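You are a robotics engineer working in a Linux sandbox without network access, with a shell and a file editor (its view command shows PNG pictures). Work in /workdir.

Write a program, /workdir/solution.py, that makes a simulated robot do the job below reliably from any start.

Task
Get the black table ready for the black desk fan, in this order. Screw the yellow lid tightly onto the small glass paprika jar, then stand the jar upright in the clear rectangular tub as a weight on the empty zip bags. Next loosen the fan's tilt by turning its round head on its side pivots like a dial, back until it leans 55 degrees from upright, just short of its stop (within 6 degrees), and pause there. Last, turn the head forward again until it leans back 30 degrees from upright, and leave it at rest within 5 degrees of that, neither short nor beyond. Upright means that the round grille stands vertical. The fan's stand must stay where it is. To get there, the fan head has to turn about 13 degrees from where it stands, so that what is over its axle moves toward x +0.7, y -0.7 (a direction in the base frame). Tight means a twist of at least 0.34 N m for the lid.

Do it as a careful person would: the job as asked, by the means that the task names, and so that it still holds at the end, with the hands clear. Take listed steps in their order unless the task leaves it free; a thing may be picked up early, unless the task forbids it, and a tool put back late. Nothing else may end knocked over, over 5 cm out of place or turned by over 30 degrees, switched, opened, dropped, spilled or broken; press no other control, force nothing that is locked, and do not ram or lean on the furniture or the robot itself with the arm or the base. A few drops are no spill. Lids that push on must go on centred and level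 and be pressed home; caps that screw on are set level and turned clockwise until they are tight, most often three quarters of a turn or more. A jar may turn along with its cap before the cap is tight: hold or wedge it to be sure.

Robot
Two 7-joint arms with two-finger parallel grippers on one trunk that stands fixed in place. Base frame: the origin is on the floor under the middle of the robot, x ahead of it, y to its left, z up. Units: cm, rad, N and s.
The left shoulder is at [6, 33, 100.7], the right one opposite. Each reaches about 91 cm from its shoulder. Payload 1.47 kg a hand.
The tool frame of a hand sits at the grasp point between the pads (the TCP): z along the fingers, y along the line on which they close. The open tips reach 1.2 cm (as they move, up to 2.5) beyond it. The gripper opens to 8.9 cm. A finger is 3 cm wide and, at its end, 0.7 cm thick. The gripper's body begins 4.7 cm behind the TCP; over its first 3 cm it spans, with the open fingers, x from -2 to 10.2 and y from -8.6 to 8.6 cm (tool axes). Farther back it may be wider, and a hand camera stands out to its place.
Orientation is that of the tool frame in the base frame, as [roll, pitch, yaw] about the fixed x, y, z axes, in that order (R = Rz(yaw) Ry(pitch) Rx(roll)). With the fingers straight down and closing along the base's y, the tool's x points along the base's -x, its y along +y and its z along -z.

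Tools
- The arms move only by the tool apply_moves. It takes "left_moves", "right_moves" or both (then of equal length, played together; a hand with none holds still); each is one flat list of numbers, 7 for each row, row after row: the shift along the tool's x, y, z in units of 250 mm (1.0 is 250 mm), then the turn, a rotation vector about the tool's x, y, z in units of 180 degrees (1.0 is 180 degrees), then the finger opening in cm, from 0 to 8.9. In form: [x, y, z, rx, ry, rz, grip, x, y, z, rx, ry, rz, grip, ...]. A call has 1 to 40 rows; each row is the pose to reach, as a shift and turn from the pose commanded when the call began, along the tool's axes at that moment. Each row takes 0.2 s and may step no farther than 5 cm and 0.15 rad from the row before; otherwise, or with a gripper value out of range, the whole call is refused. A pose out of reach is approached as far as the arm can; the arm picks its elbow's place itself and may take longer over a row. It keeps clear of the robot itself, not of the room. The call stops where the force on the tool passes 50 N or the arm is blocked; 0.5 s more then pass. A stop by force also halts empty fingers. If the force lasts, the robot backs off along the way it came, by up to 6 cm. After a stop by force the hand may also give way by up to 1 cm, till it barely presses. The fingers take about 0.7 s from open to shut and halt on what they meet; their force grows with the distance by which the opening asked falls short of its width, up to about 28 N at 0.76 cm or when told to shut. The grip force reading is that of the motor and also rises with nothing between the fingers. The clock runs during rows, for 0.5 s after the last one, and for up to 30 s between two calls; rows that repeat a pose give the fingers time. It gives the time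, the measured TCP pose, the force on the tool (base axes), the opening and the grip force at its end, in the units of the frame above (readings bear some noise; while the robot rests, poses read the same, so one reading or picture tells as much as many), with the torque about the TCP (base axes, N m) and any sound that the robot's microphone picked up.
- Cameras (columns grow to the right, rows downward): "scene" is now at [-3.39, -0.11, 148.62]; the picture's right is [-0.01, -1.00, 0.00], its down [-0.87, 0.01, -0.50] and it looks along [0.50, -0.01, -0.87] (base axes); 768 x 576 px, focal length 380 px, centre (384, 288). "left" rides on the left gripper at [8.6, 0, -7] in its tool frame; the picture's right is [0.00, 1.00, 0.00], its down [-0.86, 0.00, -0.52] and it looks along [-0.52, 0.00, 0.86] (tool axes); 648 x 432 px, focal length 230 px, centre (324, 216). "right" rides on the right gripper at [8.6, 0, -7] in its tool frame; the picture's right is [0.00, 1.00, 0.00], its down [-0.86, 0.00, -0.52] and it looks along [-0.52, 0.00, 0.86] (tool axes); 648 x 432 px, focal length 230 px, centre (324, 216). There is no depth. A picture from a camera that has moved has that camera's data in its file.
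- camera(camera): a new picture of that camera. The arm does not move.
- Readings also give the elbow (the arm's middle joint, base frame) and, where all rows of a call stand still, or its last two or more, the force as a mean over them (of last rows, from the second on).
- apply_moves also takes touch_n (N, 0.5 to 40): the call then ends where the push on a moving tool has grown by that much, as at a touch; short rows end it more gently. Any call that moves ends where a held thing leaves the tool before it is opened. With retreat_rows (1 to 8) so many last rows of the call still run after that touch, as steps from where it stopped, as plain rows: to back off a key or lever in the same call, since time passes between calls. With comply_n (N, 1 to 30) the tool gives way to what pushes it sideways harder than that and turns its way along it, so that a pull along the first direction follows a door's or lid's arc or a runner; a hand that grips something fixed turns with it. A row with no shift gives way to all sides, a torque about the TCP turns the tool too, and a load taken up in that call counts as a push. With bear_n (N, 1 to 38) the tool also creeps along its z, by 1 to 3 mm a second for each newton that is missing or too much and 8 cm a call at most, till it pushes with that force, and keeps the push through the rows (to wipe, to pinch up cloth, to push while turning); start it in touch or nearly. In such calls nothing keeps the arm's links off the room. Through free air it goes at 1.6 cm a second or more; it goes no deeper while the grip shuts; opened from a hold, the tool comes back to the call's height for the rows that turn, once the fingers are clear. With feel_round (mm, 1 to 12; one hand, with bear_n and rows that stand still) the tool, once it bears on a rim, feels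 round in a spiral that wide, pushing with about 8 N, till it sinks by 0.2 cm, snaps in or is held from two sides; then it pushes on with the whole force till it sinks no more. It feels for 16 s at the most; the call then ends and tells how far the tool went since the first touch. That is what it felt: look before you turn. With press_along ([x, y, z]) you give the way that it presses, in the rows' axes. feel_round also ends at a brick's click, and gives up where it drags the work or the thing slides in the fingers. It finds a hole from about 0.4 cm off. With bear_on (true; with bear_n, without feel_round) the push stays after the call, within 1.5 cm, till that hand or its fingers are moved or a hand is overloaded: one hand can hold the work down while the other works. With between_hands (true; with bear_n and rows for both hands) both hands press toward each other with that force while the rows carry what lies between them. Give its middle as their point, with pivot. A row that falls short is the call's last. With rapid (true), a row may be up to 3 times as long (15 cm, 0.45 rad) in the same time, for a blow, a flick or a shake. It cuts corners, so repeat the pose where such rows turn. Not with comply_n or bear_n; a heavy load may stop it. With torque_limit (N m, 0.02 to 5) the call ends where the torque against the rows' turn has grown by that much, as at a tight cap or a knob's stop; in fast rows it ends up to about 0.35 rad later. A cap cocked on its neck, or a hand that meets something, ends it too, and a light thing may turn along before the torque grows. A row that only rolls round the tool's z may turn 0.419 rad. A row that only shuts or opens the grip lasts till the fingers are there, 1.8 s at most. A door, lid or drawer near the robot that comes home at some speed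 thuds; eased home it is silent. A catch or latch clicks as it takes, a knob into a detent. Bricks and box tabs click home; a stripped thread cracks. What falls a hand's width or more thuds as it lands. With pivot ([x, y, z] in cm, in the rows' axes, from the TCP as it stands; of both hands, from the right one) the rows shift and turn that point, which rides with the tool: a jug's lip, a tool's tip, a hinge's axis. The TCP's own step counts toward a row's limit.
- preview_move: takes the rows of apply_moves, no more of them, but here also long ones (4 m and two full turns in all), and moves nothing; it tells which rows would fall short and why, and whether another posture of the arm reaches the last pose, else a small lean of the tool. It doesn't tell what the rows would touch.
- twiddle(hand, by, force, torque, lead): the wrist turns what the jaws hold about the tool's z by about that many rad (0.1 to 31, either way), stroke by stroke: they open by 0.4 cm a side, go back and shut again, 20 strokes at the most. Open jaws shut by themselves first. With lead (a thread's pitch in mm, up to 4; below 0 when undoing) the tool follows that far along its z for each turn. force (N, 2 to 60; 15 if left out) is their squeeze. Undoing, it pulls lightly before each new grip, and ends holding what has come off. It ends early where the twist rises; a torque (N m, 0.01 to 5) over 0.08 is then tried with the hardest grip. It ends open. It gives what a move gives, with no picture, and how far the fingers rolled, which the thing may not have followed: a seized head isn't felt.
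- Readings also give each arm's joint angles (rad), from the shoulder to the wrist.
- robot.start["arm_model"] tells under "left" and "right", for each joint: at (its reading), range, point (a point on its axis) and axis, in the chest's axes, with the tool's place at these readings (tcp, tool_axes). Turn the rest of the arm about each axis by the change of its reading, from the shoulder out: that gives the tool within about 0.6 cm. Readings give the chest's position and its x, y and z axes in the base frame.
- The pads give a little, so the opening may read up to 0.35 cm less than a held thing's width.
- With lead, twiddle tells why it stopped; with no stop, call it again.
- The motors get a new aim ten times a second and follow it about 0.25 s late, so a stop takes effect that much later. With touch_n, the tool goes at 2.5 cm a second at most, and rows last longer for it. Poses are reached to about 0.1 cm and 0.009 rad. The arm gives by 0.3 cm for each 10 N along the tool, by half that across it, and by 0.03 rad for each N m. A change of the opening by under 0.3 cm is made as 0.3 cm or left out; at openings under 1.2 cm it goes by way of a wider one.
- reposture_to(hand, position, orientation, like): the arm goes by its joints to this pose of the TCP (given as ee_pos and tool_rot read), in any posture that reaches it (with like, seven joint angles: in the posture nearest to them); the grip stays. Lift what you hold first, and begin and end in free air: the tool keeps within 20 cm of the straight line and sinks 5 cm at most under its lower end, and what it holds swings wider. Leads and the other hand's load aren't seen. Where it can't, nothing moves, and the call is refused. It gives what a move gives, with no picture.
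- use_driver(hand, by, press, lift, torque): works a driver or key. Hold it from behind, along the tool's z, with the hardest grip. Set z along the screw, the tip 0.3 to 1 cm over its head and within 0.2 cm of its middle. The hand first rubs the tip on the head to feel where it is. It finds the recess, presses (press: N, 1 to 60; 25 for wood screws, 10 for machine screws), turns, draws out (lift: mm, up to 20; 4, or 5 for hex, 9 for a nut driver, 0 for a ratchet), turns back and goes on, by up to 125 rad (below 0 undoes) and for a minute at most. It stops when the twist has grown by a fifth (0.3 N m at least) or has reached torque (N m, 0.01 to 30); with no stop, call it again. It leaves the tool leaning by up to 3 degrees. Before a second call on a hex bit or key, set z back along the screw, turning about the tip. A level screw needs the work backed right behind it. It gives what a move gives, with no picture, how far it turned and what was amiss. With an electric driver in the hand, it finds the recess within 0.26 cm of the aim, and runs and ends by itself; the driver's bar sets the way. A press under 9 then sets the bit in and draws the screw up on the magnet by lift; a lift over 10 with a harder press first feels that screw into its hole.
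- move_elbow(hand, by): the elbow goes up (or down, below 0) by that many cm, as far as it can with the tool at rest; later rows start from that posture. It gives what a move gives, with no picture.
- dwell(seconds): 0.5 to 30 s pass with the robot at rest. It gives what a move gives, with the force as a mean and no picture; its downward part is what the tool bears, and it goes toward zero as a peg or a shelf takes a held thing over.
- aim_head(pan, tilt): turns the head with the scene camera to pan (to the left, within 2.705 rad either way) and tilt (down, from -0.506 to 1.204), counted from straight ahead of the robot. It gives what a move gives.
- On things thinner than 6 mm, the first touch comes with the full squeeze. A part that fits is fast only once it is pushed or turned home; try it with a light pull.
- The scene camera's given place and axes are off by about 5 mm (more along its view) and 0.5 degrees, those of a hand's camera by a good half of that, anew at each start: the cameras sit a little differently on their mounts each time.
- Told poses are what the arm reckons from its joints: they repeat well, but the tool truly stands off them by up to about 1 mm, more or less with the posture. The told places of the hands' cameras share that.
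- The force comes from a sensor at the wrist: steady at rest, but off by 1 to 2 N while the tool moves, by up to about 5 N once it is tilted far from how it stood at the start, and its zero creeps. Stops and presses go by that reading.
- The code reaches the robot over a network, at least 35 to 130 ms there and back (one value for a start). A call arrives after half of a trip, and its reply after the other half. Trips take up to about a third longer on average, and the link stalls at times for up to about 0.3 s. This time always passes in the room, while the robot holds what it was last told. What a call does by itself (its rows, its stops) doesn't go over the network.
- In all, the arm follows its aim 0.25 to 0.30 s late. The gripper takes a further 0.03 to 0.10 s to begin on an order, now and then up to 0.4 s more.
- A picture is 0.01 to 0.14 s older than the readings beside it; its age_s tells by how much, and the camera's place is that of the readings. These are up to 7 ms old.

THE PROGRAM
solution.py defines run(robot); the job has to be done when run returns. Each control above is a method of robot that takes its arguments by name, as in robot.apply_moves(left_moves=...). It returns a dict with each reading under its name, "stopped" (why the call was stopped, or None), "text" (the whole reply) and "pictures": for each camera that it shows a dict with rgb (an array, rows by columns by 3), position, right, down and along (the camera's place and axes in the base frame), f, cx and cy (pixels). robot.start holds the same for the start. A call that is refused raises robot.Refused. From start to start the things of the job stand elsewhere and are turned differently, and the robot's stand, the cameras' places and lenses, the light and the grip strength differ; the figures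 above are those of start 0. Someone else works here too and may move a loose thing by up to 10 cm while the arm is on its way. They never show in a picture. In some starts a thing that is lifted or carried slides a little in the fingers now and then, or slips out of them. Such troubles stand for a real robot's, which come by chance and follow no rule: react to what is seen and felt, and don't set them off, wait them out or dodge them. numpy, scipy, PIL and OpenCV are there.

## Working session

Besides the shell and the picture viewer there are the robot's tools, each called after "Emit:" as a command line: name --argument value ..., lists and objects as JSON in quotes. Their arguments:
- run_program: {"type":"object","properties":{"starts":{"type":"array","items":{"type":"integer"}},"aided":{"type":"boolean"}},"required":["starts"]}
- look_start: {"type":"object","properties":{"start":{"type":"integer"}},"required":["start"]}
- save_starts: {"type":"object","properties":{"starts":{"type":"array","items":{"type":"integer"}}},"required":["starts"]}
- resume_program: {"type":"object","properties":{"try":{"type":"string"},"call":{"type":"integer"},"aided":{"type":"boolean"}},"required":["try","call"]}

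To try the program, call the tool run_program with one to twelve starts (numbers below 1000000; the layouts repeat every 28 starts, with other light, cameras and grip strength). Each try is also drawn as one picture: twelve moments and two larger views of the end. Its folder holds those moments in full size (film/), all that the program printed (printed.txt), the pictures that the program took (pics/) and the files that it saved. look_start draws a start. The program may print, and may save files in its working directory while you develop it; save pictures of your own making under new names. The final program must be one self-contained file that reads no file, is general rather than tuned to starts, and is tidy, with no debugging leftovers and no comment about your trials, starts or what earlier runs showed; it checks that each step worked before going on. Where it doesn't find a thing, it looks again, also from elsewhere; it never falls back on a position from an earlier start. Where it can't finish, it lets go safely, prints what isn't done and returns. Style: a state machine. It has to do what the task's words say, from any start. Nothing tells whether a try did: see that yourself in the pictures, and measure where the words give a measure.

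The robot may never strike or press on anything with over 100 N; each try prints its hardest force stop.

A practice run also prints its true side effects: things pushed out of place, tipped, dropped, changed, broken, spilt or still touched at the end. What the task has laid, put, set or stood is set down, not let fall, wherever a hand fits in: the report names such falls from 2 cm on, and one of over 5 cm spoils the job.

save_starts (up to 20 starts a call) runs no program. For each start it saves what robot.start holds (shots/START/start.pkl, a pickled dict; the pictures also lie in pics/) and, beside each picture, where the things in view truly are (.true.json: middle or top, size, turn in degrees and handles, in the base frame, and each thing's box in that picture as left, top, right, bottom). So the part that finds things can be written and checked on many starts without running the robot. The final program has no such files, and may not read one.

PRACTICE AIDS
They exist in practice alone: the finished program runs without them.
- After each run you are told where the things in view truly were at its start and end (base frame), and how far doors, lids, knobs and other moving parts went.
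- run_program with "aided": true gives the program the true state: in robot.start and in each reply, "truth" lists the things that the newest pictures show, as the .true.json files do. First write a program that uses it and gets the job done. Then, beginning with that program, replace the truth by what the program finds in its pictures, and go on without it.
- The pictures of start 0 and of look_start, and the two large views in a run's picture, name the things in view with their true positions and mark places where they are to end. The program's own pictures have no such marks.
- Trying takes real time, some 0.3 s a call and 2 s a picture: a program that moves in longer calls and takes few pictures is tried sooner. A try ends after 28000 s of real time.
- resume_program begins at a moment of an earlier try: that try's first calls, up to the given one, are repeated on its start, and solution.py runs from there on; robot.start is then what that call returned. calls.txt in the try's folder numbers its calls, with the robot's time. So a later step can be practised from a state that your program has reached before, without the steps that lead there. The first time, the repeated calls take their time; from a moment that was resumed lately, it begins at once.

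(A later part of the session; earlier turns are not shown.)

View /workdir/v/a.png

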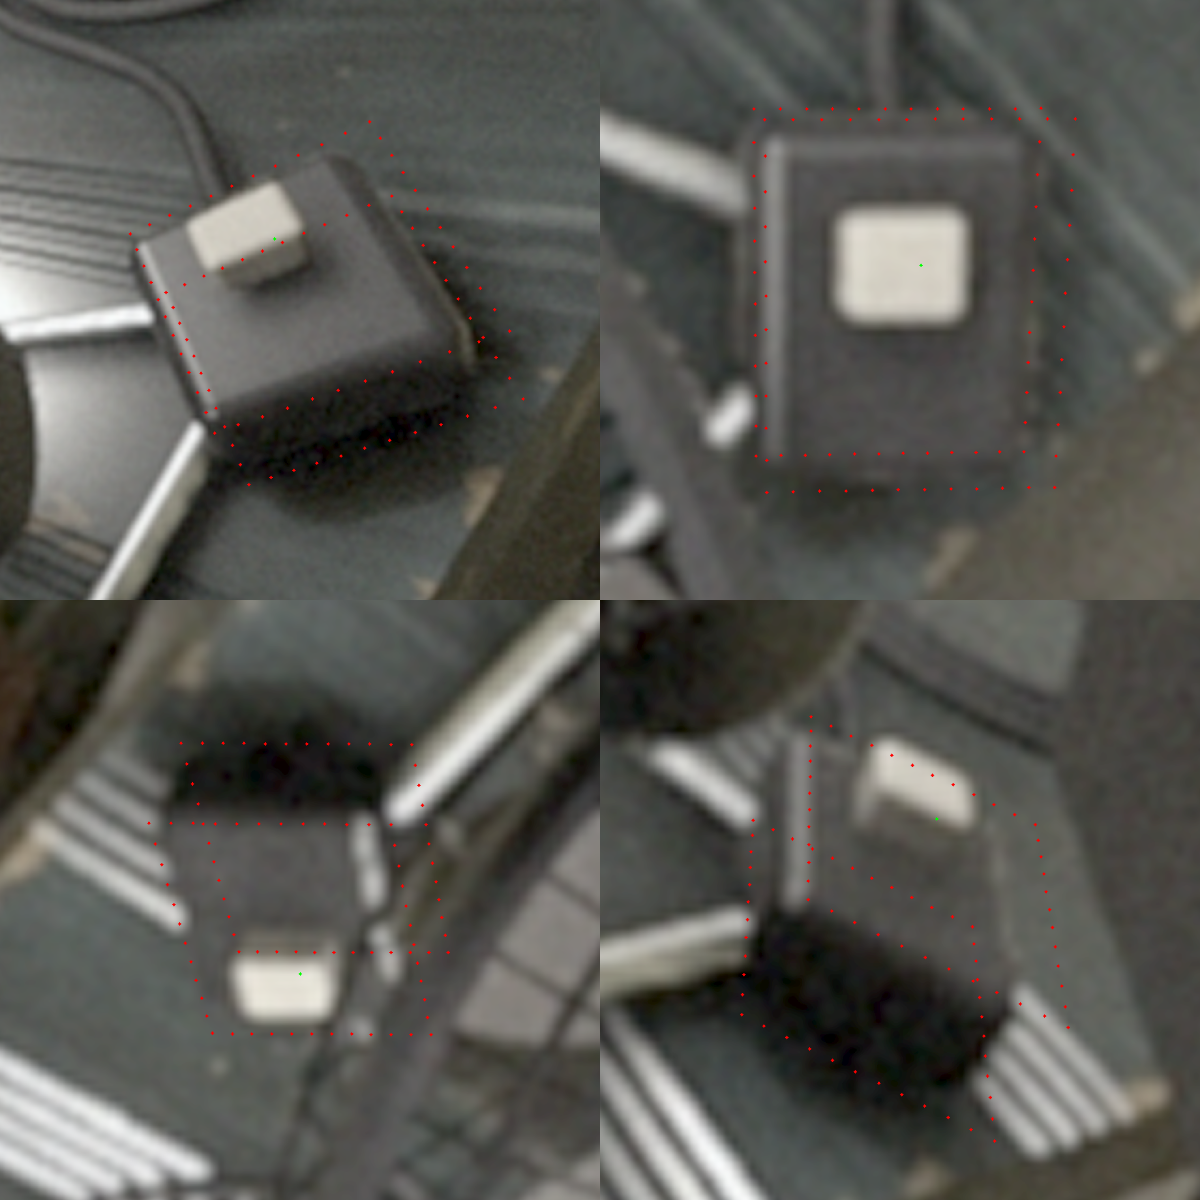

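```bash
cd /workdir && ls && cat lib.py && cat mk.sh && cat ov.py
```

```text
e1.py
e2.py
e3.py
e4.py
e5.py
e6.py
kin.py
lib.py
mk.sh
mont.py
ov.py
pics
pm.py
runs
shots
solution.py
start0
t1.py
t2.py
tab.py
v
import math, pickle
import numpy as np, cv2
from scipy.spatial.transform import Rotation as Rot

_log=open('log.txt','w',buffering=1)
_print=print
def print(*a): _print(*a,file=_log)
def unit(v):
    v=np.asarray(v,float); return v/np.linalg.norm(v)
def frame(z,x):
    z=unit(z); x=np.asarray(x,float); x=unit(x-z*(x@z)); return np.column_stack([x,np.cross(z,x),z])
def down(yaw=math.pi):
    return frame([0,0,-1],[math.cos(yaw),math.sin(yaw),0])
def join(c):
    return Rot.from_rotvec([c[0],c[1],0]).as_matrix()@down(c[2])
def split(R):
    ax=np.cross([0,0,-1],R[:,2]); n=np.linalg.norm(ax)
    w=ax/n*math.atan2(n,-R[2,2]) if n>1e-9 else np.zeros(3)
    x=Rot.from_rotvec(-w).apply(R[:,0]); y=math.atan2(x[1],x[0])
    return np.array([w[0],w[1],y-2*math.pi if y>2.6 else y])
class B:
    def __init__(s,robot):
        s.r=robot; s.last=robot.start; s.grip={h:min(8.9,robot.start[h+'_gripper_width']) for h in('left','right')}; s.n=0; s.truth={}
        s.take(robot.start)
    def take(s,r):
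        if 'left_ee_pos' in r: s.last=r
        for t in r.get('truth',[]) or []: s.truth[t['name']]=t
        return r
    def pose(s,h):
        return np.array(s.last[h+'_ee_pos'],float),Rot.from_euler('xyz',s.last[h+'_tool_rot']).as_matrix()
    def path(s,h,p,R,step,turn):
        p0,R0=s.pose(h)
        if R is None: R=R0
        c0,c1=split(R0),split(R); p=np.asarray(p,float)
        n=max(1,math.ceil(np.linalg.norm(p-p0)/step),math.ceil((abs(c1[2]-c0[2])+np.linalg.norm((c1-c0)[:2]))/turn))
        return [(p0+(p-p0)*k/n,join(c0+(c1-c0)*k/n)) for k in range(1,n+1)]
    def enc(s,h,path,grip):
        p0,R0=s.pose(h); out=[]
        for p,R in path: out+=list(R0.T@(p-p0)/25)+list(Rot.from_matrix(R0.T@R).as_rotvec()/math.pi)+[grip]
        return [float(v) for v in out]
    def rows(s,h,p,R,grip,step=4.0,turn=0.13,hold=0):
        P=s.path(h,p,R,step,turn); return s.enc(h,P+P[-1:]*hold,grip)
    def move(s,h,p,R=None,grip=None,step=4.0,turn=0.13,hold=0,**kw):
        if grip is not None: s.grip[h]=grip
        if R is None: R=s.pose(h)[1]
        for _ in range(5):
            P=s.path(h,p,R,step,turn); P+=P[-1:]*hold
            k=len(P) if len(P)<=22 else 20
            r=s.take(s.r.apply_moves(**{h+'_moves':s.enc(h,P[:k],s.grip[h])},**kw))
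            if r['stopped'] or k==len(P): break
        e=np.linalg.norm(s.pose(h)[0]-p)
        print('move',h,np.round(p,2),'err %.2f'%e,'stop',r['stopped'],'F',r[h+'_wrist_force'],'M',r[h+'_moment'],'w',r[h+'_gripper_width'],'q',r[h+'_joint angles'],'el',r[h+'_elbow'])
        return r
    def setgrip(s,h,g):
        s.grip[h]=g
        r=s.take(s.r.apply_moves(**{h+'_moves':[0,0,0,0,0,0,g]}))
        print('grip',h,g,'w',r[h+'_gripper_width'],r[h+'_grip_force'],'F',r[h+'_wrist_force'],'M',r[h+'_moment'])
        return r
    def pic(s,c,name=None):
        r=s.take(s.r.camera(camera=c)); p=r['pictures'][c]
        if name:
            pickle.dump({'pic':{k:np.array(v) for k,v in p.items()},'truth':r.get('truth'),'L':s.pose('left'),'R':s.pose('right')},open(name+'.pkl','wb'))
        return p
    def look(s,h,target,direction,dist,xhint,name=None):
        # hand camera looks along direction at target
        a=unit(direction); F=frame(a,xhint)
        C=frame([-0.517,0,0.856],[1,0,0])
        R=F@C.T
        p=np.asarray(target)-a*dist-R@np.array([8.6,0,-7])
        s.move(h,p,R)
        return s.pic(h,name)
    def repost(s,h,p,R,like):
        r=s.take(s.r.reposture_to(hand=h,position=[float(v) for v in p],orientation=[float(v) for v in Rot.from_matrix(R).as_euler('xyz')],like=like))
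        print('repost',h,r['stopped'],r[h+'_ee_pos'],r[h+'_joint angles'],r[h+'_elbow'])
        return r
    def tr(s,*names):
        for n in names:
            t=s.truth[n]; print('   T',n,{k:v for k,v in t.items() if k not in('box','name','size')})
#!/bin/bash
cat lib.py $1 > solution.py
import pickle,numpy as np,cv2,math
def load(f): 
    d=pickle.load(open(f,'rb')); return d['pic'],d
def proj(p,P):
    d=np.asarray(P,float)-np.asarray(p['position'],float); z=d@p['along']
    return np.stack([p['cx']+p['f']*(d@p['right'])/z,p['cy']+p['f']*(d@p['down'])/z],-1)
def ray(p,u,v):
    d=np.asarray(p['along'])+np.asarray(p['right'])*(u-p['cx'])/p['f']+np.asarray(p['down'])*(v-p['cy'])/p['f']; return d/np.linalg.norm(d)
def tri(obs):
    A=np.zeros((3,3));b=np.zeros(3)
    for p,u,v in obs:
        d=ray(p,u,v);M=np.eye(3)-np.outer(d,d);A+=M;b+=M@np.asarray(p['position'])
    return np.linalg.solve(A,b)
def circ(c,e1,e2,r,n=90):
    t=np.linspace(0,2*np.pi,n,endpoint=False)[:,None]; return np.asarray(c)+r*(np.cos(t)*np.asarray(e1)+np.sin(t)*np.asarray(e2))
def crop(p,centre,half,scale,curves=(),gamma=0.6):
    c=proj(p,centre); x0=int(c[0]-half);y0=int(c[1]-half)
    im=cv2.warpAffine(np.ascontiguousarray(p['rgb'][...,::-1]),np.array([[scale,0,(-x0+.5)*scale-.5],[0,scale,(-y0+.5)*scale-.5]],float),(int(2*half*scale),)*2,flags=cv2.INTER_CUBIC)
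    im=(255*(im/255.)**gamma).astype(np.uint8)
    cols=[(0,0,255),(0,255,0),(255,128,0),(0,255,255),(255,0,255),(255,255,0)]
    for k,P in enumerate(curves):
        for q in np.atleast_2d(proj(p,P)):
            cv2.circle(im,(int((q[0]-x0)*scale),int((q[1]-y0)*scale)),2,cols[k%6],-1)
    return im
```

```bash
cd /workdir && cat e6.py && cat e5.py && cat kin.py && cat pm.py mont.py && ls runs runs/011* 
```

```text
def run(robot):
    b=B(robot); z=np.array([0,0,1.]); b.grip={'left':0,'right':0}
    def show(r,n):
        ex=[l for l in r['text'].split('\n') if not l.startswith(('t:','left','right','chest','head'))]
        print(n,r['right_tool_rot'][2],'Mz',r['right_moment'][2],r['right_gripper_width'],'LMz',r['left_moment'][2],'jar',b.truth['paprika jar']['yaw'],'lid',b.truth['lid']['yaw'],b.truth['lid']['centre'][2],ex)
    b.pic('left','a')
    b.setgrip('right',4.8); show(b.last,'open')
    b.move('right',b.pose('right')[0]+z*0.6,down(-0.33+0.3))
    b.setgrip('right',0); show(b.last,'shut')
    for k in range(24):
        r=b.take(robot.apply_moves(right_moves=[0,0,0,0,0,0.025/math.pi,0])); show(r,k)
    b.setgrip('right',4.8); show(b.last,'open'); b.pic('left','b')
def run(robot):
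    b=B(robot); z=np.array([0,0,1.]); b.grip={'left':0,'right':0}
    def show(r,n):
        print(n,'|',r['stopped'],'|',r['t'],r['right_ee_pos'],r['right_tool_rot'],'F',r['right_wrist_force'],'M',r['right_moment'],r['right_gripper_width'],'LM',r['left_moment'])
        ex=[l for l in r['text'].split('\n') if not l.startswith(('t:','left_','right_','chest','head'))]
        print('      jar',b.truth['paprika jar']['yaw'],b.truth['paprika jar']['centre'],'lid',b.truth['lid']['yaw'],b.truth['lid']['centre'],b.truth['lid']['tilt'])
    r=b.take(robot.apply_moves(right_moves=[0,0,0,0,0,0,0]*3,bear_n=10,feel_round=4)); show(r,'feel')
    b.pic('left','l6')
    for k in range(6):
        b.setgrip('right',4.8)
        b.move('right',b.pose('right')[0],down(-0.33+0.6)); b.tr('lid')
        b.setgrip('right',0)
        for j in range(2):
            r=b.take(robot.apply_moves(right_moves=sum([[0,0,0,0,0,0.1*(i+1)/math.pi,0] for i in range(6)],[]),bear_n=8,torque_limit=0.6)); show(r,'turn')
            if r['stopped']: break
        b.pic('left','t%d'%k)
        if r['stopped']: break
    r=b.take(robot.dwell(seconds=0.5)); show(r,'end')
import pickle,numpy as np,math
from scipy.spatial.transform import Rotation as Rot
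from scipy.optimize import least_squares
from lib import frame,unit,down
M=pickle.load(open('shots/0/start.pkl','rb'))['arm_model']
def rod(a,t):
    K=np.array([[0,-a[2],a[1]],[a[2],0,-a[0]],[-a[1],a[0],0]]); return np.eye(3)+math.sin(t)*K+(1-math.cos(t))*K@K
def fk(h,q):
    m=M[h];R=np.eye(3);t=np.array([0,0,100.7]);pts=[]
    for i in range(7):
        p=np.array(m['point'][i]);pts.append(R@p+t)
        Ri=rod(unit(m['axis'][i]),q[i]-m['at'][i]); t=t+R@(p-Ri@p);R=R@Ri
    return R@np.array(m['tcp'])+t,R@np.array(m['tool_axes']).T,np.array(pts)
def ik(h,p,R,q0,w=0.02):
    lo,hi=np.array(M[h]['range']).T
    def f(q):
        a,B,_=fk(h,q); return np.r_[(a-p)/10,Rot.from_matrix(R.T@B).as_rotvec()*2,w*(q-q0)]
    r=least_squares(f,np.clip(q0,lo+.06,hi-.06),bounds=(lo+.05,hi-.05))
    a,B,pts=fk(h,r.x)
    return r.x,np.linalg.norm(a-p)+10*np.linalg.norm(Rot.from_matrix(R.T@B).as_rotvec()),pts
def sols(h,p,R,n=30,seed=0):
    rng=np.random.default_rng(seed);lo,hi=np.array(M[h]['range']).T;out=[]
    for k in range(n):
        q0=rng.uniform(lo,hi)*0.8
        q,e,pts=ik(h,p,R,q0,0.002)
        if e<0.1: out.append((q,pts))
    return out
if __name__=='__main__':
    np.set_printoptions(precision=2,suppress=True,linewidth=200)
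    print(fk('right',[-1.295, -0.487, 1.682, 2.604, 0.846, 0.667, 2.815])[:2])
    a=np.array([.713,.701,0]);b=np.array([.701,-.713,0]);z=np.array([0,0,1.])
    for phi in (0,25,45):
      for sx in (1,-1):
        print('phi',phi,'camera side',sx)
        for piv in ([57.6,-24,82.6],[67.6,-14,82.6]):
          for th in (30,55):
            t=math.radians(th);up=b*math.sin(t)+z*math.cos(t);f=math.radians(phi)
            h=-a*math.cos(f)+up*math.sin(f);tan=a*math.sin(f)+up*math.cos(f)
            R=frame(-h,sx*tan);p=np.array(piv)+h*7
            best=None
            for q0 in ([-.5,0,0,1.5,1.5,1.5,0],[-.5,0,0,1.5,-1.5,1.5,0],[-.5,0,0,1.5,1.5,1.5,2],[-.5,0,0,1.5,1.5,1.5,-2],[-.5,0,0,1.5,-1.5,1.5,2],[-.5,0,0,1.5,-1.5,1.5,-2],[-.5,0,0,1.5,1.5,-1,0]):
                q,e,pts=ik('right',p,R,np.array(q0,float),0.01)
                c=e*10+np.abs(q-[-.5,0,0,1.5,0,1,0]).max()
                if best is None or c<best[0]: best=(c,q,e,pts)
            print('  ',piv,th,best[1],'%.2f'%best[2],'elbow',best[3][3],'wrist',best[3][4])
import sys,pickle,cv2,numpy as np
d=sys.argv[1];cols=int(sys.argv[2]);sc=float(sys.argv[3]);ims=[]
for n in sys.argv[4:]:
    i=pickle.load(open(f'{d}/{n}.pkl','rb'))['pic']['rgb'][...,::-1]
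    i=cv2.resize((255*(i/255.)**0.75).astype(np.uint8),(int(648*sc),int(432*sc)),interpolation=cv2.INTER_AREA); cv2.putText(i,n,(5,20),0,0.7,(0,255,255),2); ims.append(i)
while len(ims)%cols: ims.append(ims[0]*0)
cv2.imwrite('v/a.png',np.vstack([np.hstack(ims[k:k+cols]) for k in range(0,len(ims),cols)]))
import sys,cv2,numpy as np
def montage(files,out,cols=3,scale=1.0):
    ims=[cv2.imread(f) for f in files]
    h=max(i.shape[0] for i in ims);w=max(i.shape[1] for i in ims)
    rows=(len(ims)+cols-1)//cols
    M=np.zeros((rows*h,cols*w,3),np.uint8)
    for k,i in enumerate(ims):
        M[(k//cols)*h:(k//cols)*h+i.shape[0],(k%cols)*w:(k%cols)*w+i.shape[1]]=i
    M=cv2.resize(M,None,fx=scale,fy=scale,interpolation=cv2.INTER_AREA if scale<1 else cv2.INTER_CUBIC)
    cv2.imwrite(out,M)
if __name__=='__main__':
    montage(sys.argv[4:],sys.argv[1],int(sys.argv[2]),float(sys.argv[3]))
runs:
003_start0
004_start0
005_start0
006_start0
007_start1
007_start14
007_start2
007_start24
007_start29
007_start57
008_start0
009_start0
010_start0
011_start0

runs/011_start0:
a.pkl
b.pkl
calls.txt
film
film.png
log.txt
pics
printed.txt
solution.py
```

```bash
cd /workdir && cat e4.py && cat e3.py && cat shots/0/pics/*scene*.true.json | head -c 5000; ls shots/0/pics; cat runs/006_start0/log.txt | cut -c1-260 | head -80
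```

```text
def run(robot):
    b=B(robot); z=np.array([0,0,1.])
    b.move('left',[35,22,108],down(-1))
    b.pic('scene','s0')
    T=b.truth
    jar=np.array(T['paprika jar']['centre']); lid=np.array(T['lid']['centre']); tub=np.array(T['clear tub']['centre'])
    jar[2]=lid[2]=tub[2]=72
    al=math.atan2(jar[1]-33,jar[0]-6)+0.55; t=math.radians(15)
    d=np.array([math.cos(al)*math.cos(t),math.sin(al)*math.cos(t),-math.sin(t)]); RL=frame(d,z); pL=jar+z*3.5-d*0.8
    away=lid-jar; ps=math.atan2(away[1],away[0]); 
    R=down(ps)
    b.move('right',lid+z*22,R,grip=6.0)
    b.pic('right','r0')
    b.move('right',lid+z*8,R)
    b.pic('right','r1')
    r=b.move('right',lid+z*2.65,R,touch_n=4)
    b.setgrip('right',0)
    b.pic('right','r2')
    b.move('right',lid+z*15,R)
    b.pic('right','r3')
    b.move('right',[jar[0]+5,-36,100],down(al))
    b.repost('left',pL-d*10+z*15,RL,[0.5,0.8,0.6,2.1,-2.4,1.4,2.5])
    b.pic('left','l0')
    b.move('left',pL-d*8,RL,grip=7.5)
    b.pic('left','l1')
    b.move('left',pL,RL,step=1.5)
    b.pic('left','l2')
    b.setgrip('left',0)
    b.pic('left','l3'); b.tr('paprika jar')
    R=down(al-0.7)
    b.move('right',jar+z*22,R)
    b.pic('right','r4')
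    b.move('right',jar+z*13.5,R,hold=1)
    b.pic('right','r5'); b.pic('left','l4'); b.pic('scene','s1'); b.tr('paprika jar','lid')
    r=b.move('right',jar+z*10,R,touch_n=4,step=0.2)
    b.pic('left','l5'); b.tr('paprika jar','lid'); print(r['text'])
def run(robot):
    b=B(robot)
    b.move('left',[35,25,110],down())
    b.pic('scene')
    F=b.truth['fan head']
    piv=np.array(F['pivot']); a=unit(F['axis']); z=np.array([0,0,1.]); bk=np.cross(a,z)
    TIP=2.4
    def head(th,r,n):
        t=math.radians(th);up=bk*math.sin(t)+z*math.cos(t);nn=-bk*math.cos(t)+z*math.sin(t)
        return piv+up*r+nn*n
    def q(p,R,**kw):
        r=b.take(robot.apply_moves(right_moves=b.rows('right',p,R,0,step=kw.pop('step',4),hold=kw.pop('hold',0)),**kw)); return r
    def push(R,start,approach,sign,n,slope):
        b.move('right',start-approach*5-R[:,2]*TIP,R,grip=0)
        r=b.take(robot.dwell(seconds=0.5)); f0=np.array(r['right_wrist_force'])
        r=q(start+approach*1.5-R[:,2]*TIP,R,touch_n=2,step=0.3); print(r['stopped'])
        for k in range(n):
            tip=b.pose('right')[0]+R[:,2]*TIP
            f=f0-np.array(r['right_wrist_force'])
            d=tip-piv; d-=a*(d@a); rad=unit(d); tan=np.cross(a,rad)*sign
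            T=b.truth['fan head']
            print('tip b %.2f z %.2f r %.2f  F a %.1f b %.1f z %.1f  t %.1f r %.1f tau %.2f | th'%(d@bk,d[2],np.linalg.norm(d),f@a,f@bk,f[2],f@tan,f@rad,np.cross(d,f)@a/100),T['now'],T['pivot'],T['axis'])
            want=unit(bk*math.sin(slope)-z*math.cos(slope))
            fr=max(f@tan,3)*(want@rad)/(want@tan)
            dr=np.clip((fr-f@rad)/60,-0.15,0.15)
            if (T['now']-(55 if sign>0 else 30))*sign>0: break
            r=q(b.pose('right')[0]+tan*(0.3 if sign>0 else 0.2)+rad*dr,R,hold=2)
        b.move('right',b.pose('right')[0]-approach*5,R)
        b.pic('scene'); print(b.truth['fan head'])
    R=frame(-z+0.15*unit(piv*[1,1,0]-[6,-33,0]),a)
    b.move('right',[45,-25,108],R,grip=0)
    b.move('right',head(42,8.2,1)+[0,0,12],R)
    push(R,head(42,8.2,1),-z,1,16,math.radians(8))
    R=frame(-z*math.cos(.45)+bk*math.sin(.45),a)
    b.move('right',head(55,-7,2.3)-R[:,2]*18,R)
    push(R,head(55,-5.0,2.7),R[:,2],-1,26,math.radians(22))
{"time_s": 0.0, "things": [{"name": "paprika jar", "centre": [44.4, -13.2, 77.0], "size": [4.3, 4.3, 10.0], "yaw": -164.0, "tilt": 0, "foot_top_z": [72.0, 82.0], "box": [426, 237, 449, 275]}, {"name": "clear tub", "centre": [41.1, 11.7, 75.2], "size": [14.5, 25.6, 6.4], "yaw": 106.0, "tilt": 0, "foot_top_z": [72.0, 78.4], "box": [282, 216, 373, 331]}, {"name": "fan head", "centre": [62.9, -24.3, 82.2], "handles": [[66.8, -28.2, 89.1]], "moves": "turns", "axis": [0.71, 0.7, 0.0], "pivot": [62.7, -24.0, 82.6], "now": 42.0, "shut_open": [0.0, 60.0], "box": [444, 136, 520, 217]}, {"name": "fan rotor", "centre": [62.7, -24.1, 82.5], "moves": "turns", "axis": [-0.52, 0.53, 0.67], "pivot": [62.7, -24.0, 82.6], "now": -0.0, "shut_open": [0.0, 360.0], "box": [448, 144, 514, 211]}, {"name": "zip bag", "centre":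 [37.8, 9.3, 72.5], "corners": [[44.3, 6.1, 72.7], [43.4, 14.0, 72.5], [31.3, 12.5, 72.8], [32.2, 4.6, 72.7]], "top_z": 72.9, "box": [321, 269, 358, 318]}, {"name": "zip bag", "centre": [41.4, 10.5, 72.7], "corners": [[48.6, 10.4, 72.6], [44.4, 17.1, 72.5], [34.1, 10.7, 72.8], [38.3, 4.0, 72.4]], "top_z": 73.0, "box": [308, 255, 361, 305]}, {"name": "zip bag", "centre": [37.1, 8.8, 72.4], "corners": [[43.9, 6.3, 72.4], [42.2, 14.1, 72.5], [30.3, 11.3, 72.5], [32.0, 3.6, 72.4]], "top_z": 72.7, "box": [321, 270, 360, 320]}, {"name": "zip bag", "centre": [41.5, 11.9, 72.6], "corners": [[47.2, 7.4, 72.5], [43.3, 18.9, 72.8], [35.8, 16.4, 72.4], [39.7, 4.8, 72.4]], "top_z": 72.8, "box": [300, 258, 356, 299]}, {"name": "lid", "centre": [40.0, -23.0, 72.9], "size": [3.9, 3.9, 1.8], "yaw": -90.0, "tilt": 0, "foot_top_z": [72.0, 73.8], "box": [470, 273, 489, 291]}, {"name": "zip bag", "centre": [43.9, 13.1, 72.5], "corners": [[51.0, 11.4, 72.6], [48.3, 18.8, 72.5], [36.8, 14.8, 72.4], [39.5, 7.3, 72.5]], "top_z": 72.7, "box": [301, 247, 345, 296]}, {"name": "clear cup", "centre": [62.7, 3.6, 79.5], "size": [8.7, 8.5, 15.0], "yaw": -90.0, "tilt": 0, "foot_top_z": [72.0, 87.0], "box": [350, 161, 381, 216]}, {"name": "zip bag", "centre": [46.1, 12.0, 72.6], "corners": [[52.9, 9.4, 73.0], [51.3, 17.1, 72.6], [39.4, 14.6, 72.6], [41.0, 6.8, 72.6]], "top_z": 73.0, "box": [309, 237, 346, 286]}, {"name": "zip bag", "centre": [45.4, -3.7, 72.1], "corners": [[52.0, -6.8, 72.3], [50.9, 1.1, 72.0], [38.8, -0.6, 72.0], [40.0, -8.5, 72.0]], "top_z": 72.4, "box": [376, 241, 414, 287]}, {"name": "zip bag", "centre": [46.1, 12.4, 72.4], "corners": [[53.0, 10.0, 72.6], [51.1, 17.7, 72.4], [39.2, 14.8, 72.4], [41.1, 7.0, 72.4]], "top_z": 72.7, "box": [307, 241, 345, 285]}, {"name": "box front flap",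 "centre": [66.2, 25.1, 92.7], "handles": [[70.2, 26.0, 92.8]], "moves": "turns", "axis": [0.23, -0.97, 0.0], "pivot": [61.7, 24.0, 92.7], "now": -0.0, "shut_open": [0.0, 170.0], "box": [182, 111, 307, 161]}, {"name": "glove pack", "centre": [68.3, 25.3, 92.2], "corners": [[81.7, 21.7, 93.1], [78.7, 34.4, 93.1], [59.0, 29.7, 86.6], [61.9, 17.1, 86.6]], "top_z": 93.3, "own_corners": [[59.0, 29.7, 86.6], [61.9, 17.1, 86.6], [81.7, 21.7, 93.1], [78.7, 34.4, 93.1]], "lies_open": 0.84, "box": [228, 87, 301, 178]}]}000_left.json
000_left.png
000_left.true.json
000_right.json
000_right.png
000_right.true.json
000_scene.json
000_scene.png
000_scene.true.jsoncat: runs/006_start0/log.txt: No such file or directory
```

View /workdir/start0/pics/000_scene.png

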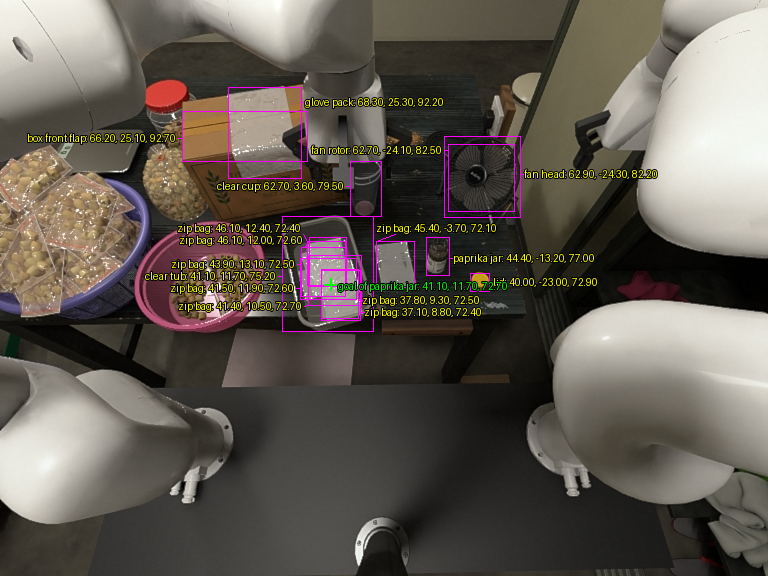

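```bash
cd /workdir && cat tab.py; python tab.py | cut -c1-200 | head -45; python pm.py runs/004_start0 3 0.8 g0 g1 g2 g3 g4 g5
```

```text
import json,pickle,glob,numpy as np
for s in range(40):
    th={}
    for c in ['scene','right','left']:
        for t in json.load(open(f'shots/{s}/pics/000_{c}.true.json'))['things']:
            th.setdefault(t['name'],t)
    d=pickle.load(open(f'shots/{s}/start.pkl','rb'))
    g=lambda n,k: th.get(n,{}).get(k)
    print(s,'jar',g('paprika jar','centre'),g('paprika jar','size'),'lid',g('lid','centre'),g('lid','size'),g('lid','tilt'),'tub',g('clear tub','centre'),g('clear tub','size'),g('clear tub','yaw'))
    print('    fan',g('fan head','pivot'),g('fan head','axis'),g('fan head','now'),g('fan head','handles'),g('fan head','shut_open'),'cup',g('clear cup','centre'),'L',d['left_ee_pos'],'R',d['right_ee_pos'],d['head pan, tilt'],d['chest position'])
0 jar [44.4, -13.2, 77.0] [4.3, 4.3, 10.0] lid [40.0, -23.0, 72.9] [3.9, 3.9, 1.8] 0 tub [41.1, 11.7, 75.2] [14.5, 25.6, 6.4] 106.0
    fan [62.7, -24.0, 82.6] [0.71, 0.7, 0.0] 42.0 [[66.8, -28.2, 89.1]] [0.0, 60.0] cup [62.7, 3.6, 79.5] L [38.94, 3.85, 106.91] R [41.36, -36.08, 106.49] [-0.016, 1.051] [-0.0, -0.01, 100.7]
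1 jar [43.1, -11.5, 77.0] [4.3, 4.3, 10.0] lid [35.0, -23.0, 72.9] [3.9, 3.9, 1.8] 0 tub [34.5, 15.6, 75.2] [14.5, 25.6, 6.4] -89.0
    fan [57.6, -24.0, 82.6] [0.71, 0.7, 0.0] 42.0 [[61.8, -28.2, 89.1]] [0.0, 60.0] cup [57.7, 3.6, 79.5] L [39.01, 3.87, 105.15] R [36.11, -39.39, 109.67] [0.169, 1.051] [-0.03, -0.01, 100.71]
2 jar [46.3, -10.6, 77.0] [4.3, 4.3, 10.0] lid [40.0, -13.0, 72.9] [3.9, 3.9, 1.8] 0 tub [39.5, 25.6, 75.2] [14.5, 25.6, 6.4] -89.0
    fan [62.6, -14.0, 82.6] [0.71, 0.7, 0.0] 42.0 [[66.8, -18.2, 89.1]] [0.0, 60.0] cup [62.7, 13.6, 79.5] L [37.91, 9.67, 112.99] R [40.89, -30.6, 104.65] [0.279, 0.956] [-0.0, -0.0, 100.7]
3 jar [47.1, -16.3, 77.0] [4.3, 4.3, 10.0] lid [40.0, -18.0, 72.9] [3.9, 3.9, 1.8] 0 tub [39.5, 20.6, 75.2] [14.5, 25.6, 6.4] -89.0
    fan [62.6, -19.0, 82.6] [0.71, 0.7, 0.0] 42.0 [[66.8, -23.2, 89.1]] [0.0, 60.0] cup [62.7, 8.6, 79.5] L [46.28, 1.31, 105.92] R [43.3, -37.04, 105.32] [0.148, 0.833] [-0.01, 0.01, 100.71]
4 jar [56.0, -5.1, 77.0] [4.3, 4.3, 10.0] lid [40.0, -23.0, 72.9] [3.9, 3.9, 1.8] 0 tub [39.5, 15.6, 75.2] [14.5, 25.6, 6.4] -89.0
    fan [62.6, -24.0, 82.6] [0.71, 0.7, 0.0] 42.0 [[66.8, -28.2, 89.1]] [0.0, 60.0] cup [62.7, 3.6, 79.5] L [45.57, 8.08, 104.46] R [40.26, -36.0, 104.34] [-0.33, 1.047] [0.01, 0.01, 100.7]
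5 jar [48.6, -23.2, 77.0] [4.3, 4.3, 10.0] lid [40.0, -18.0, 72.9] [3.9, 3.9, 1.8] 0 tub [43.0, 17.0, 75.2] [14.5, 25.6, 6.4] -91.0
    fan [62.6, -19.0, 82.6] [0.71, 0.7, 0.0] 42.0 [[66.8, -23.2, 89.1]] [0.0, 60.0] cup None L [31.86, 3.58, 114.09] R [32.05, -22.5, 114.2] [0.241, 1.108] [-0.0, 0.0, 100.68]
6 jar [37.2, -9.2, 77.0] [4.3, 4.3, 10.0] lid [40.0, -18.0, 72.9] [3.9, 3.9, 1.8] 0 tub [39.5, 20.6, 75.2] [14.5, 25.6, 6.4] -89.0
    fan [62.7, -19.0, 82.6] [0.71, 0.7, 0.0] 42.0 [[66.8, -23.2, 89.1]] [0.0, 60.0] cup [62.7, 8.6, 79.5] L [45.26, 9.81, 104.52] R [36.32, -33.82, 109.37] [-0.119, 0.986] [0.02, -0.0, 100.68]
7 jar [42.1, -27.1, 77.0] [4.3, 4.3, 10.0] lid None None None tub [34.5, 15.6, 75.2] [14.5, 25.6, 6.4] -89.0
    fan [57.7, -24.0, 82.6] [0.71, 0.7, 0.0] 42.0 [[61.8, -28.2, 89.1]] [0.0, 60.0] cup [57.7, 3.6, 79.5] L [46.31, 1.94, 109.01] R [41.27, -49.0, 108.21] [-0.241, 0.949] [0.0, -0.01, 100.7]
8 jar [36.3, -6.2, 77.0] [4.3, 4.3, 10.0] lid [40.0, -13.0, 72.9] [3.9, 3.9, 1.8] 0 tub [39.5, 25.6, 75.2] [14.5, 25.6, 6.4] -89.0
    fan [62.6, -14.0, 82.6] [0.71, 0.7, 0.0] 42.0 [[66.8, -18.2, 89.1]] [0.0, 60.0] cup [62.7, 13.6, 79.5] L [37.39, 11.73, 107.94] R [37.59, -27.01, 111.2] [0.288, 0.862] [-0.0, 0.0, 100.69]
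9 jar [43.4, -28.3, 77.0] [4.3, 4.3, 10.0] lid [35.0, -23.0, 72.9] [3.9, 3.9, 1.8] 0 tub [34.5, 15.6, 75.2] [14.5, 25.6, 6.4] -89.0
    fan [57.7, -24.0, 82.6] [0.71, 0.7, 0.0] 42.0 [[61.8, -28.2, 89.1]] [0.0, 60.0] cup [57.7, 3.6, 79.5] L [46.24, -1.53, 106.87] R [44.38, -39.56, 107.04] [-0.002, 0.927] [-0.01, 0.0, 100.71]
10 jar [37.8, -23.7, 77.0] [4.3, 4.3, 10.0] lid [40.0, -18.0, 72.9] [3.9, 3.9, 1.8] 0 tub [39.5, 20.6, 75.2] [14.5, 25.6, 6.4] -89.0
    fan [62.6, -19.0, 82.6] [0.71, 0.7, 0.0] 42.0 [[66.8, -23.2, 89.1]] [0.0, 60.0] cup [62.7, 8.6, 79.5] L [38.97, 3.64, 106.13] R [45.13, -44.35, 111.11] [-0.113, 0.806] [0.01, -0.0, 100.71]
11 jar [39.9, -16.7, 77.0] [4.3, 4.3, 10.0] lid [40.0, -23.0, 72.9] [3.9, 3.9, 1.8] 0 tub [39.5, 15.6, 75.2] [14.5, 25.6, 6.4] -89.0
    fan [62.6, -24.0, 82.6] [0.71, 0.7, 0.0] 42.0 [[66.8, -28.2, 89.1]] [0.0, 60.0] cup None L [31.97, 2.41, 114.22] R [34.79, -30.52, 113.94] [-0.293, 0.932] [0.0, -0.0, 100.7]
12 jar [40.6, -10.5, 77.0] [4.3, 4.3, 10.0] lid [40.0, -18.0, 72.9] [3.9, 3.9, 1.8] 0 tub [41.1, 15.4, 75.2] [14.5, 25.6, 6.4] 99.0
    fan [62.6, -19.0, 82.6] [0.71, 0.7, 0.0] 42.0 [[66.8, -23.2, 89.1]] [0.0, 60.0] cup [62.7, 8.6, 79.5] L [38.48, 7.19, 113.4] R [47.79, -44.06, 103.67] [0.04, 0.988] [0.0, 0.01, 100.7]
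13 jar [37.3, -25.7, 77.0] [4.3, 4.3, 10.0] lid [40.0, -18.0, 72.9] [3.9, 3.9, 1.8] 0 tub [39.5, 20.6, 75.2] [14.5, 25.6, 6.4] -89.0
    fan [62.6, -19.0, 82.6] [0.71, 0.7, 0.0] 42.0 [[66.8, -23.2, 89.1]] [0.0, 60.0] cup [62.7, 8.6, 79.5] L [46.22, 1.75, 111.76] R [45.05, -34.23, 103.57] [-0.01, 0.901] [-0.02, -0.01, 100.68]
14 jar [46.3, -10.9, 77.0] [4.3, 4.3, 10.0] lid [45.0, -18.0, 72.9] [3.9, 3.9, 1.8] 0 tub [46.2, 17.2, 75.2] [14.5, 25.6, 6.4] 78.0
    fan [67.6, -19.0, 82.6] [0.71, 0.7, 0.0] 42.0 [[71.8, -23.2, 89.1]] [0.0, 60.0] cup [67.7, 8.6, 79.5] L [46.23, 2.49, 110.98] R [37.35, -27.36, 110.17] [0.185, 1.044] [0.0, 0.0, 100.69]
15 jar [39.5, -2.4, 77.0] [4.3, 4.3, 10.0] lid [40.0, -13.0, 72.9] [3.9, 3.9, 1.8] 0 tub [39.5, 25.6, 75.2] [14.5, 25.6, 6.4] -89.0
    fan [62.6, -14.0, 82.6] [0.71, 0.7, 0.0] 42.0 [[66.8, -18.2, 89.1]] [0.0, 60.0] cup [62.7, 13.6, 79.5] L [51.37, 8.37, 105.71] R [40.07, -23.13, 110.76] [0.009, 0.892] [-0.0, 0.01, 100.72]
16 jar [47.2, -18.4, 77.0] [4.3, 4.3, 10.0] lid [40.0, -13.0, 72.9] [3.9, 3.9, 1.8] 0 tub [39.5, 25.6, 75.2] [14.5, 25.6, 6.4] -89.0
    fan [62.7, -14.0, 82.6] [0.71, 0.7, 0.0] 42.0 [[66.8, -18.2, 89.1]] [0.0, 60.0] cup [62.7, 13.6, 79.5] L [38.54, 7.12, 106.67] R [49.68, -40.15, 106.04] [0.288, 1.056] [-0.0, -0.02, 100.7]
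17 jar [56.1, 0.1, 77.0] [4.3, 4.3, 10.0] lid [40.0, -18.0, 72.9] [3.9, 3.9, 1.8] 0 tub [40.2, 15.6, 75.2] [14.5, 25.6, 6.4] -91.0
    fan [62.6, -19.0, 82.6] [0.71, 0.7, 0.0] 42.0 [[66.8, -23.2, 89.1]] [0.0, 60.0] cup [62.7, 8.6, 79.5] L [38.81, 5.11, 107.77] R [39.4, -24.23, 108.18] [0.131, 0.965] [-0.01, 0.01, 100.69]
18 jar [42.5, -16.7, 77.0] [4.3, 4.3, 10.0] lid [40.0, -23.0, 72.9] [3.9, 3.9, 1.8] 0 tub [39.5, 15.6, 75.2] [14.5, 25.6, 6.4] -89.0
    fan [62.6, -24.0, 82.6] [0.71, 0.7, 0.0] 42.0 [[66.8, -28.2, 89.1]] [0.0, 60.0] cup [62.7, 3.6, 79.5] L [46.22, 1.01, 111.51] R [44.8, -45.85, 104.03] [0.0, 0.934] [0.01, -0.0, 100.7]
19 jar [51.2, -22.3, 77.0] [4.3, 4.3, 10.0] lid [45.0, -18.0, 72.9] [3.9, 3.9, 1.8] 0 tub [44.5, 20.6, 75.2] [14.5, 25.6, 6.4] -89.0
    fan [67.6, -19.0, 82.6] [0.71, 0.7, 0.0] 42.0 [[71.8, -23.2, 89.1]] [0.0, 60.0] cup [67.7, 8.6, 79.5] L [50.61, 1.71, 104.73] R [42.21, -32.69, 106.27] [0.206, 0.848] [0.01, -0.01, 100.7]
20 jar [32.1, -19.4, 77.0] [4.3, 4.3, 10.0] lid [35.0, -13.0, 72.9] [3.9, 3.9, 1.8] 0 tub [35.8, 21.5, 75.2] [14.5, 25.6, 6.4] -104.0
    fan [57.6, -14.0, 82.6] [0.71, 0.7, 0.0] 42.0 [[61.8, -18.2, 89.1]] [0.0, 60.0] cup [57.7, 13.6, 79.5] L [38.35, 7.87, 109.01] R [42.83, -31.84, 105.64] [0.262, 0.92] [0.01, 0.0, 100.69]
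21 jar [36.5, -19.2, 77.0] [4.3, 4.3, 10.0] lid [35.0, -13.0, 72.9] [3.9, 3.9, 1.8] 0 tub [34.5, 25.6, 75.2] [14.5, 25.6, 6.4] -89.0
    fan [57.6, -14.0, 82.6] [0.71, 0.7, 0.0] 42.0 [[61.8, -18.2, 89.1]] [0.0, 60.0] cup [57.7, 13.6, 79.5] L [38.61, 6.65, 106.12] R [34.88, -30.37, 112.74] [-0.089, 1.028] [0.02, 0.01, 100.71]
22 jar [48.7, -17.0, 77.0] [4.3, 4.3, 10.0] lid [40.0, -18.0, 72.9] [3.9, 3.9, 1.8] 0 tub [39.5, 20.6, 75.2] [14.5, 25.6, 6.4] -89.0
```

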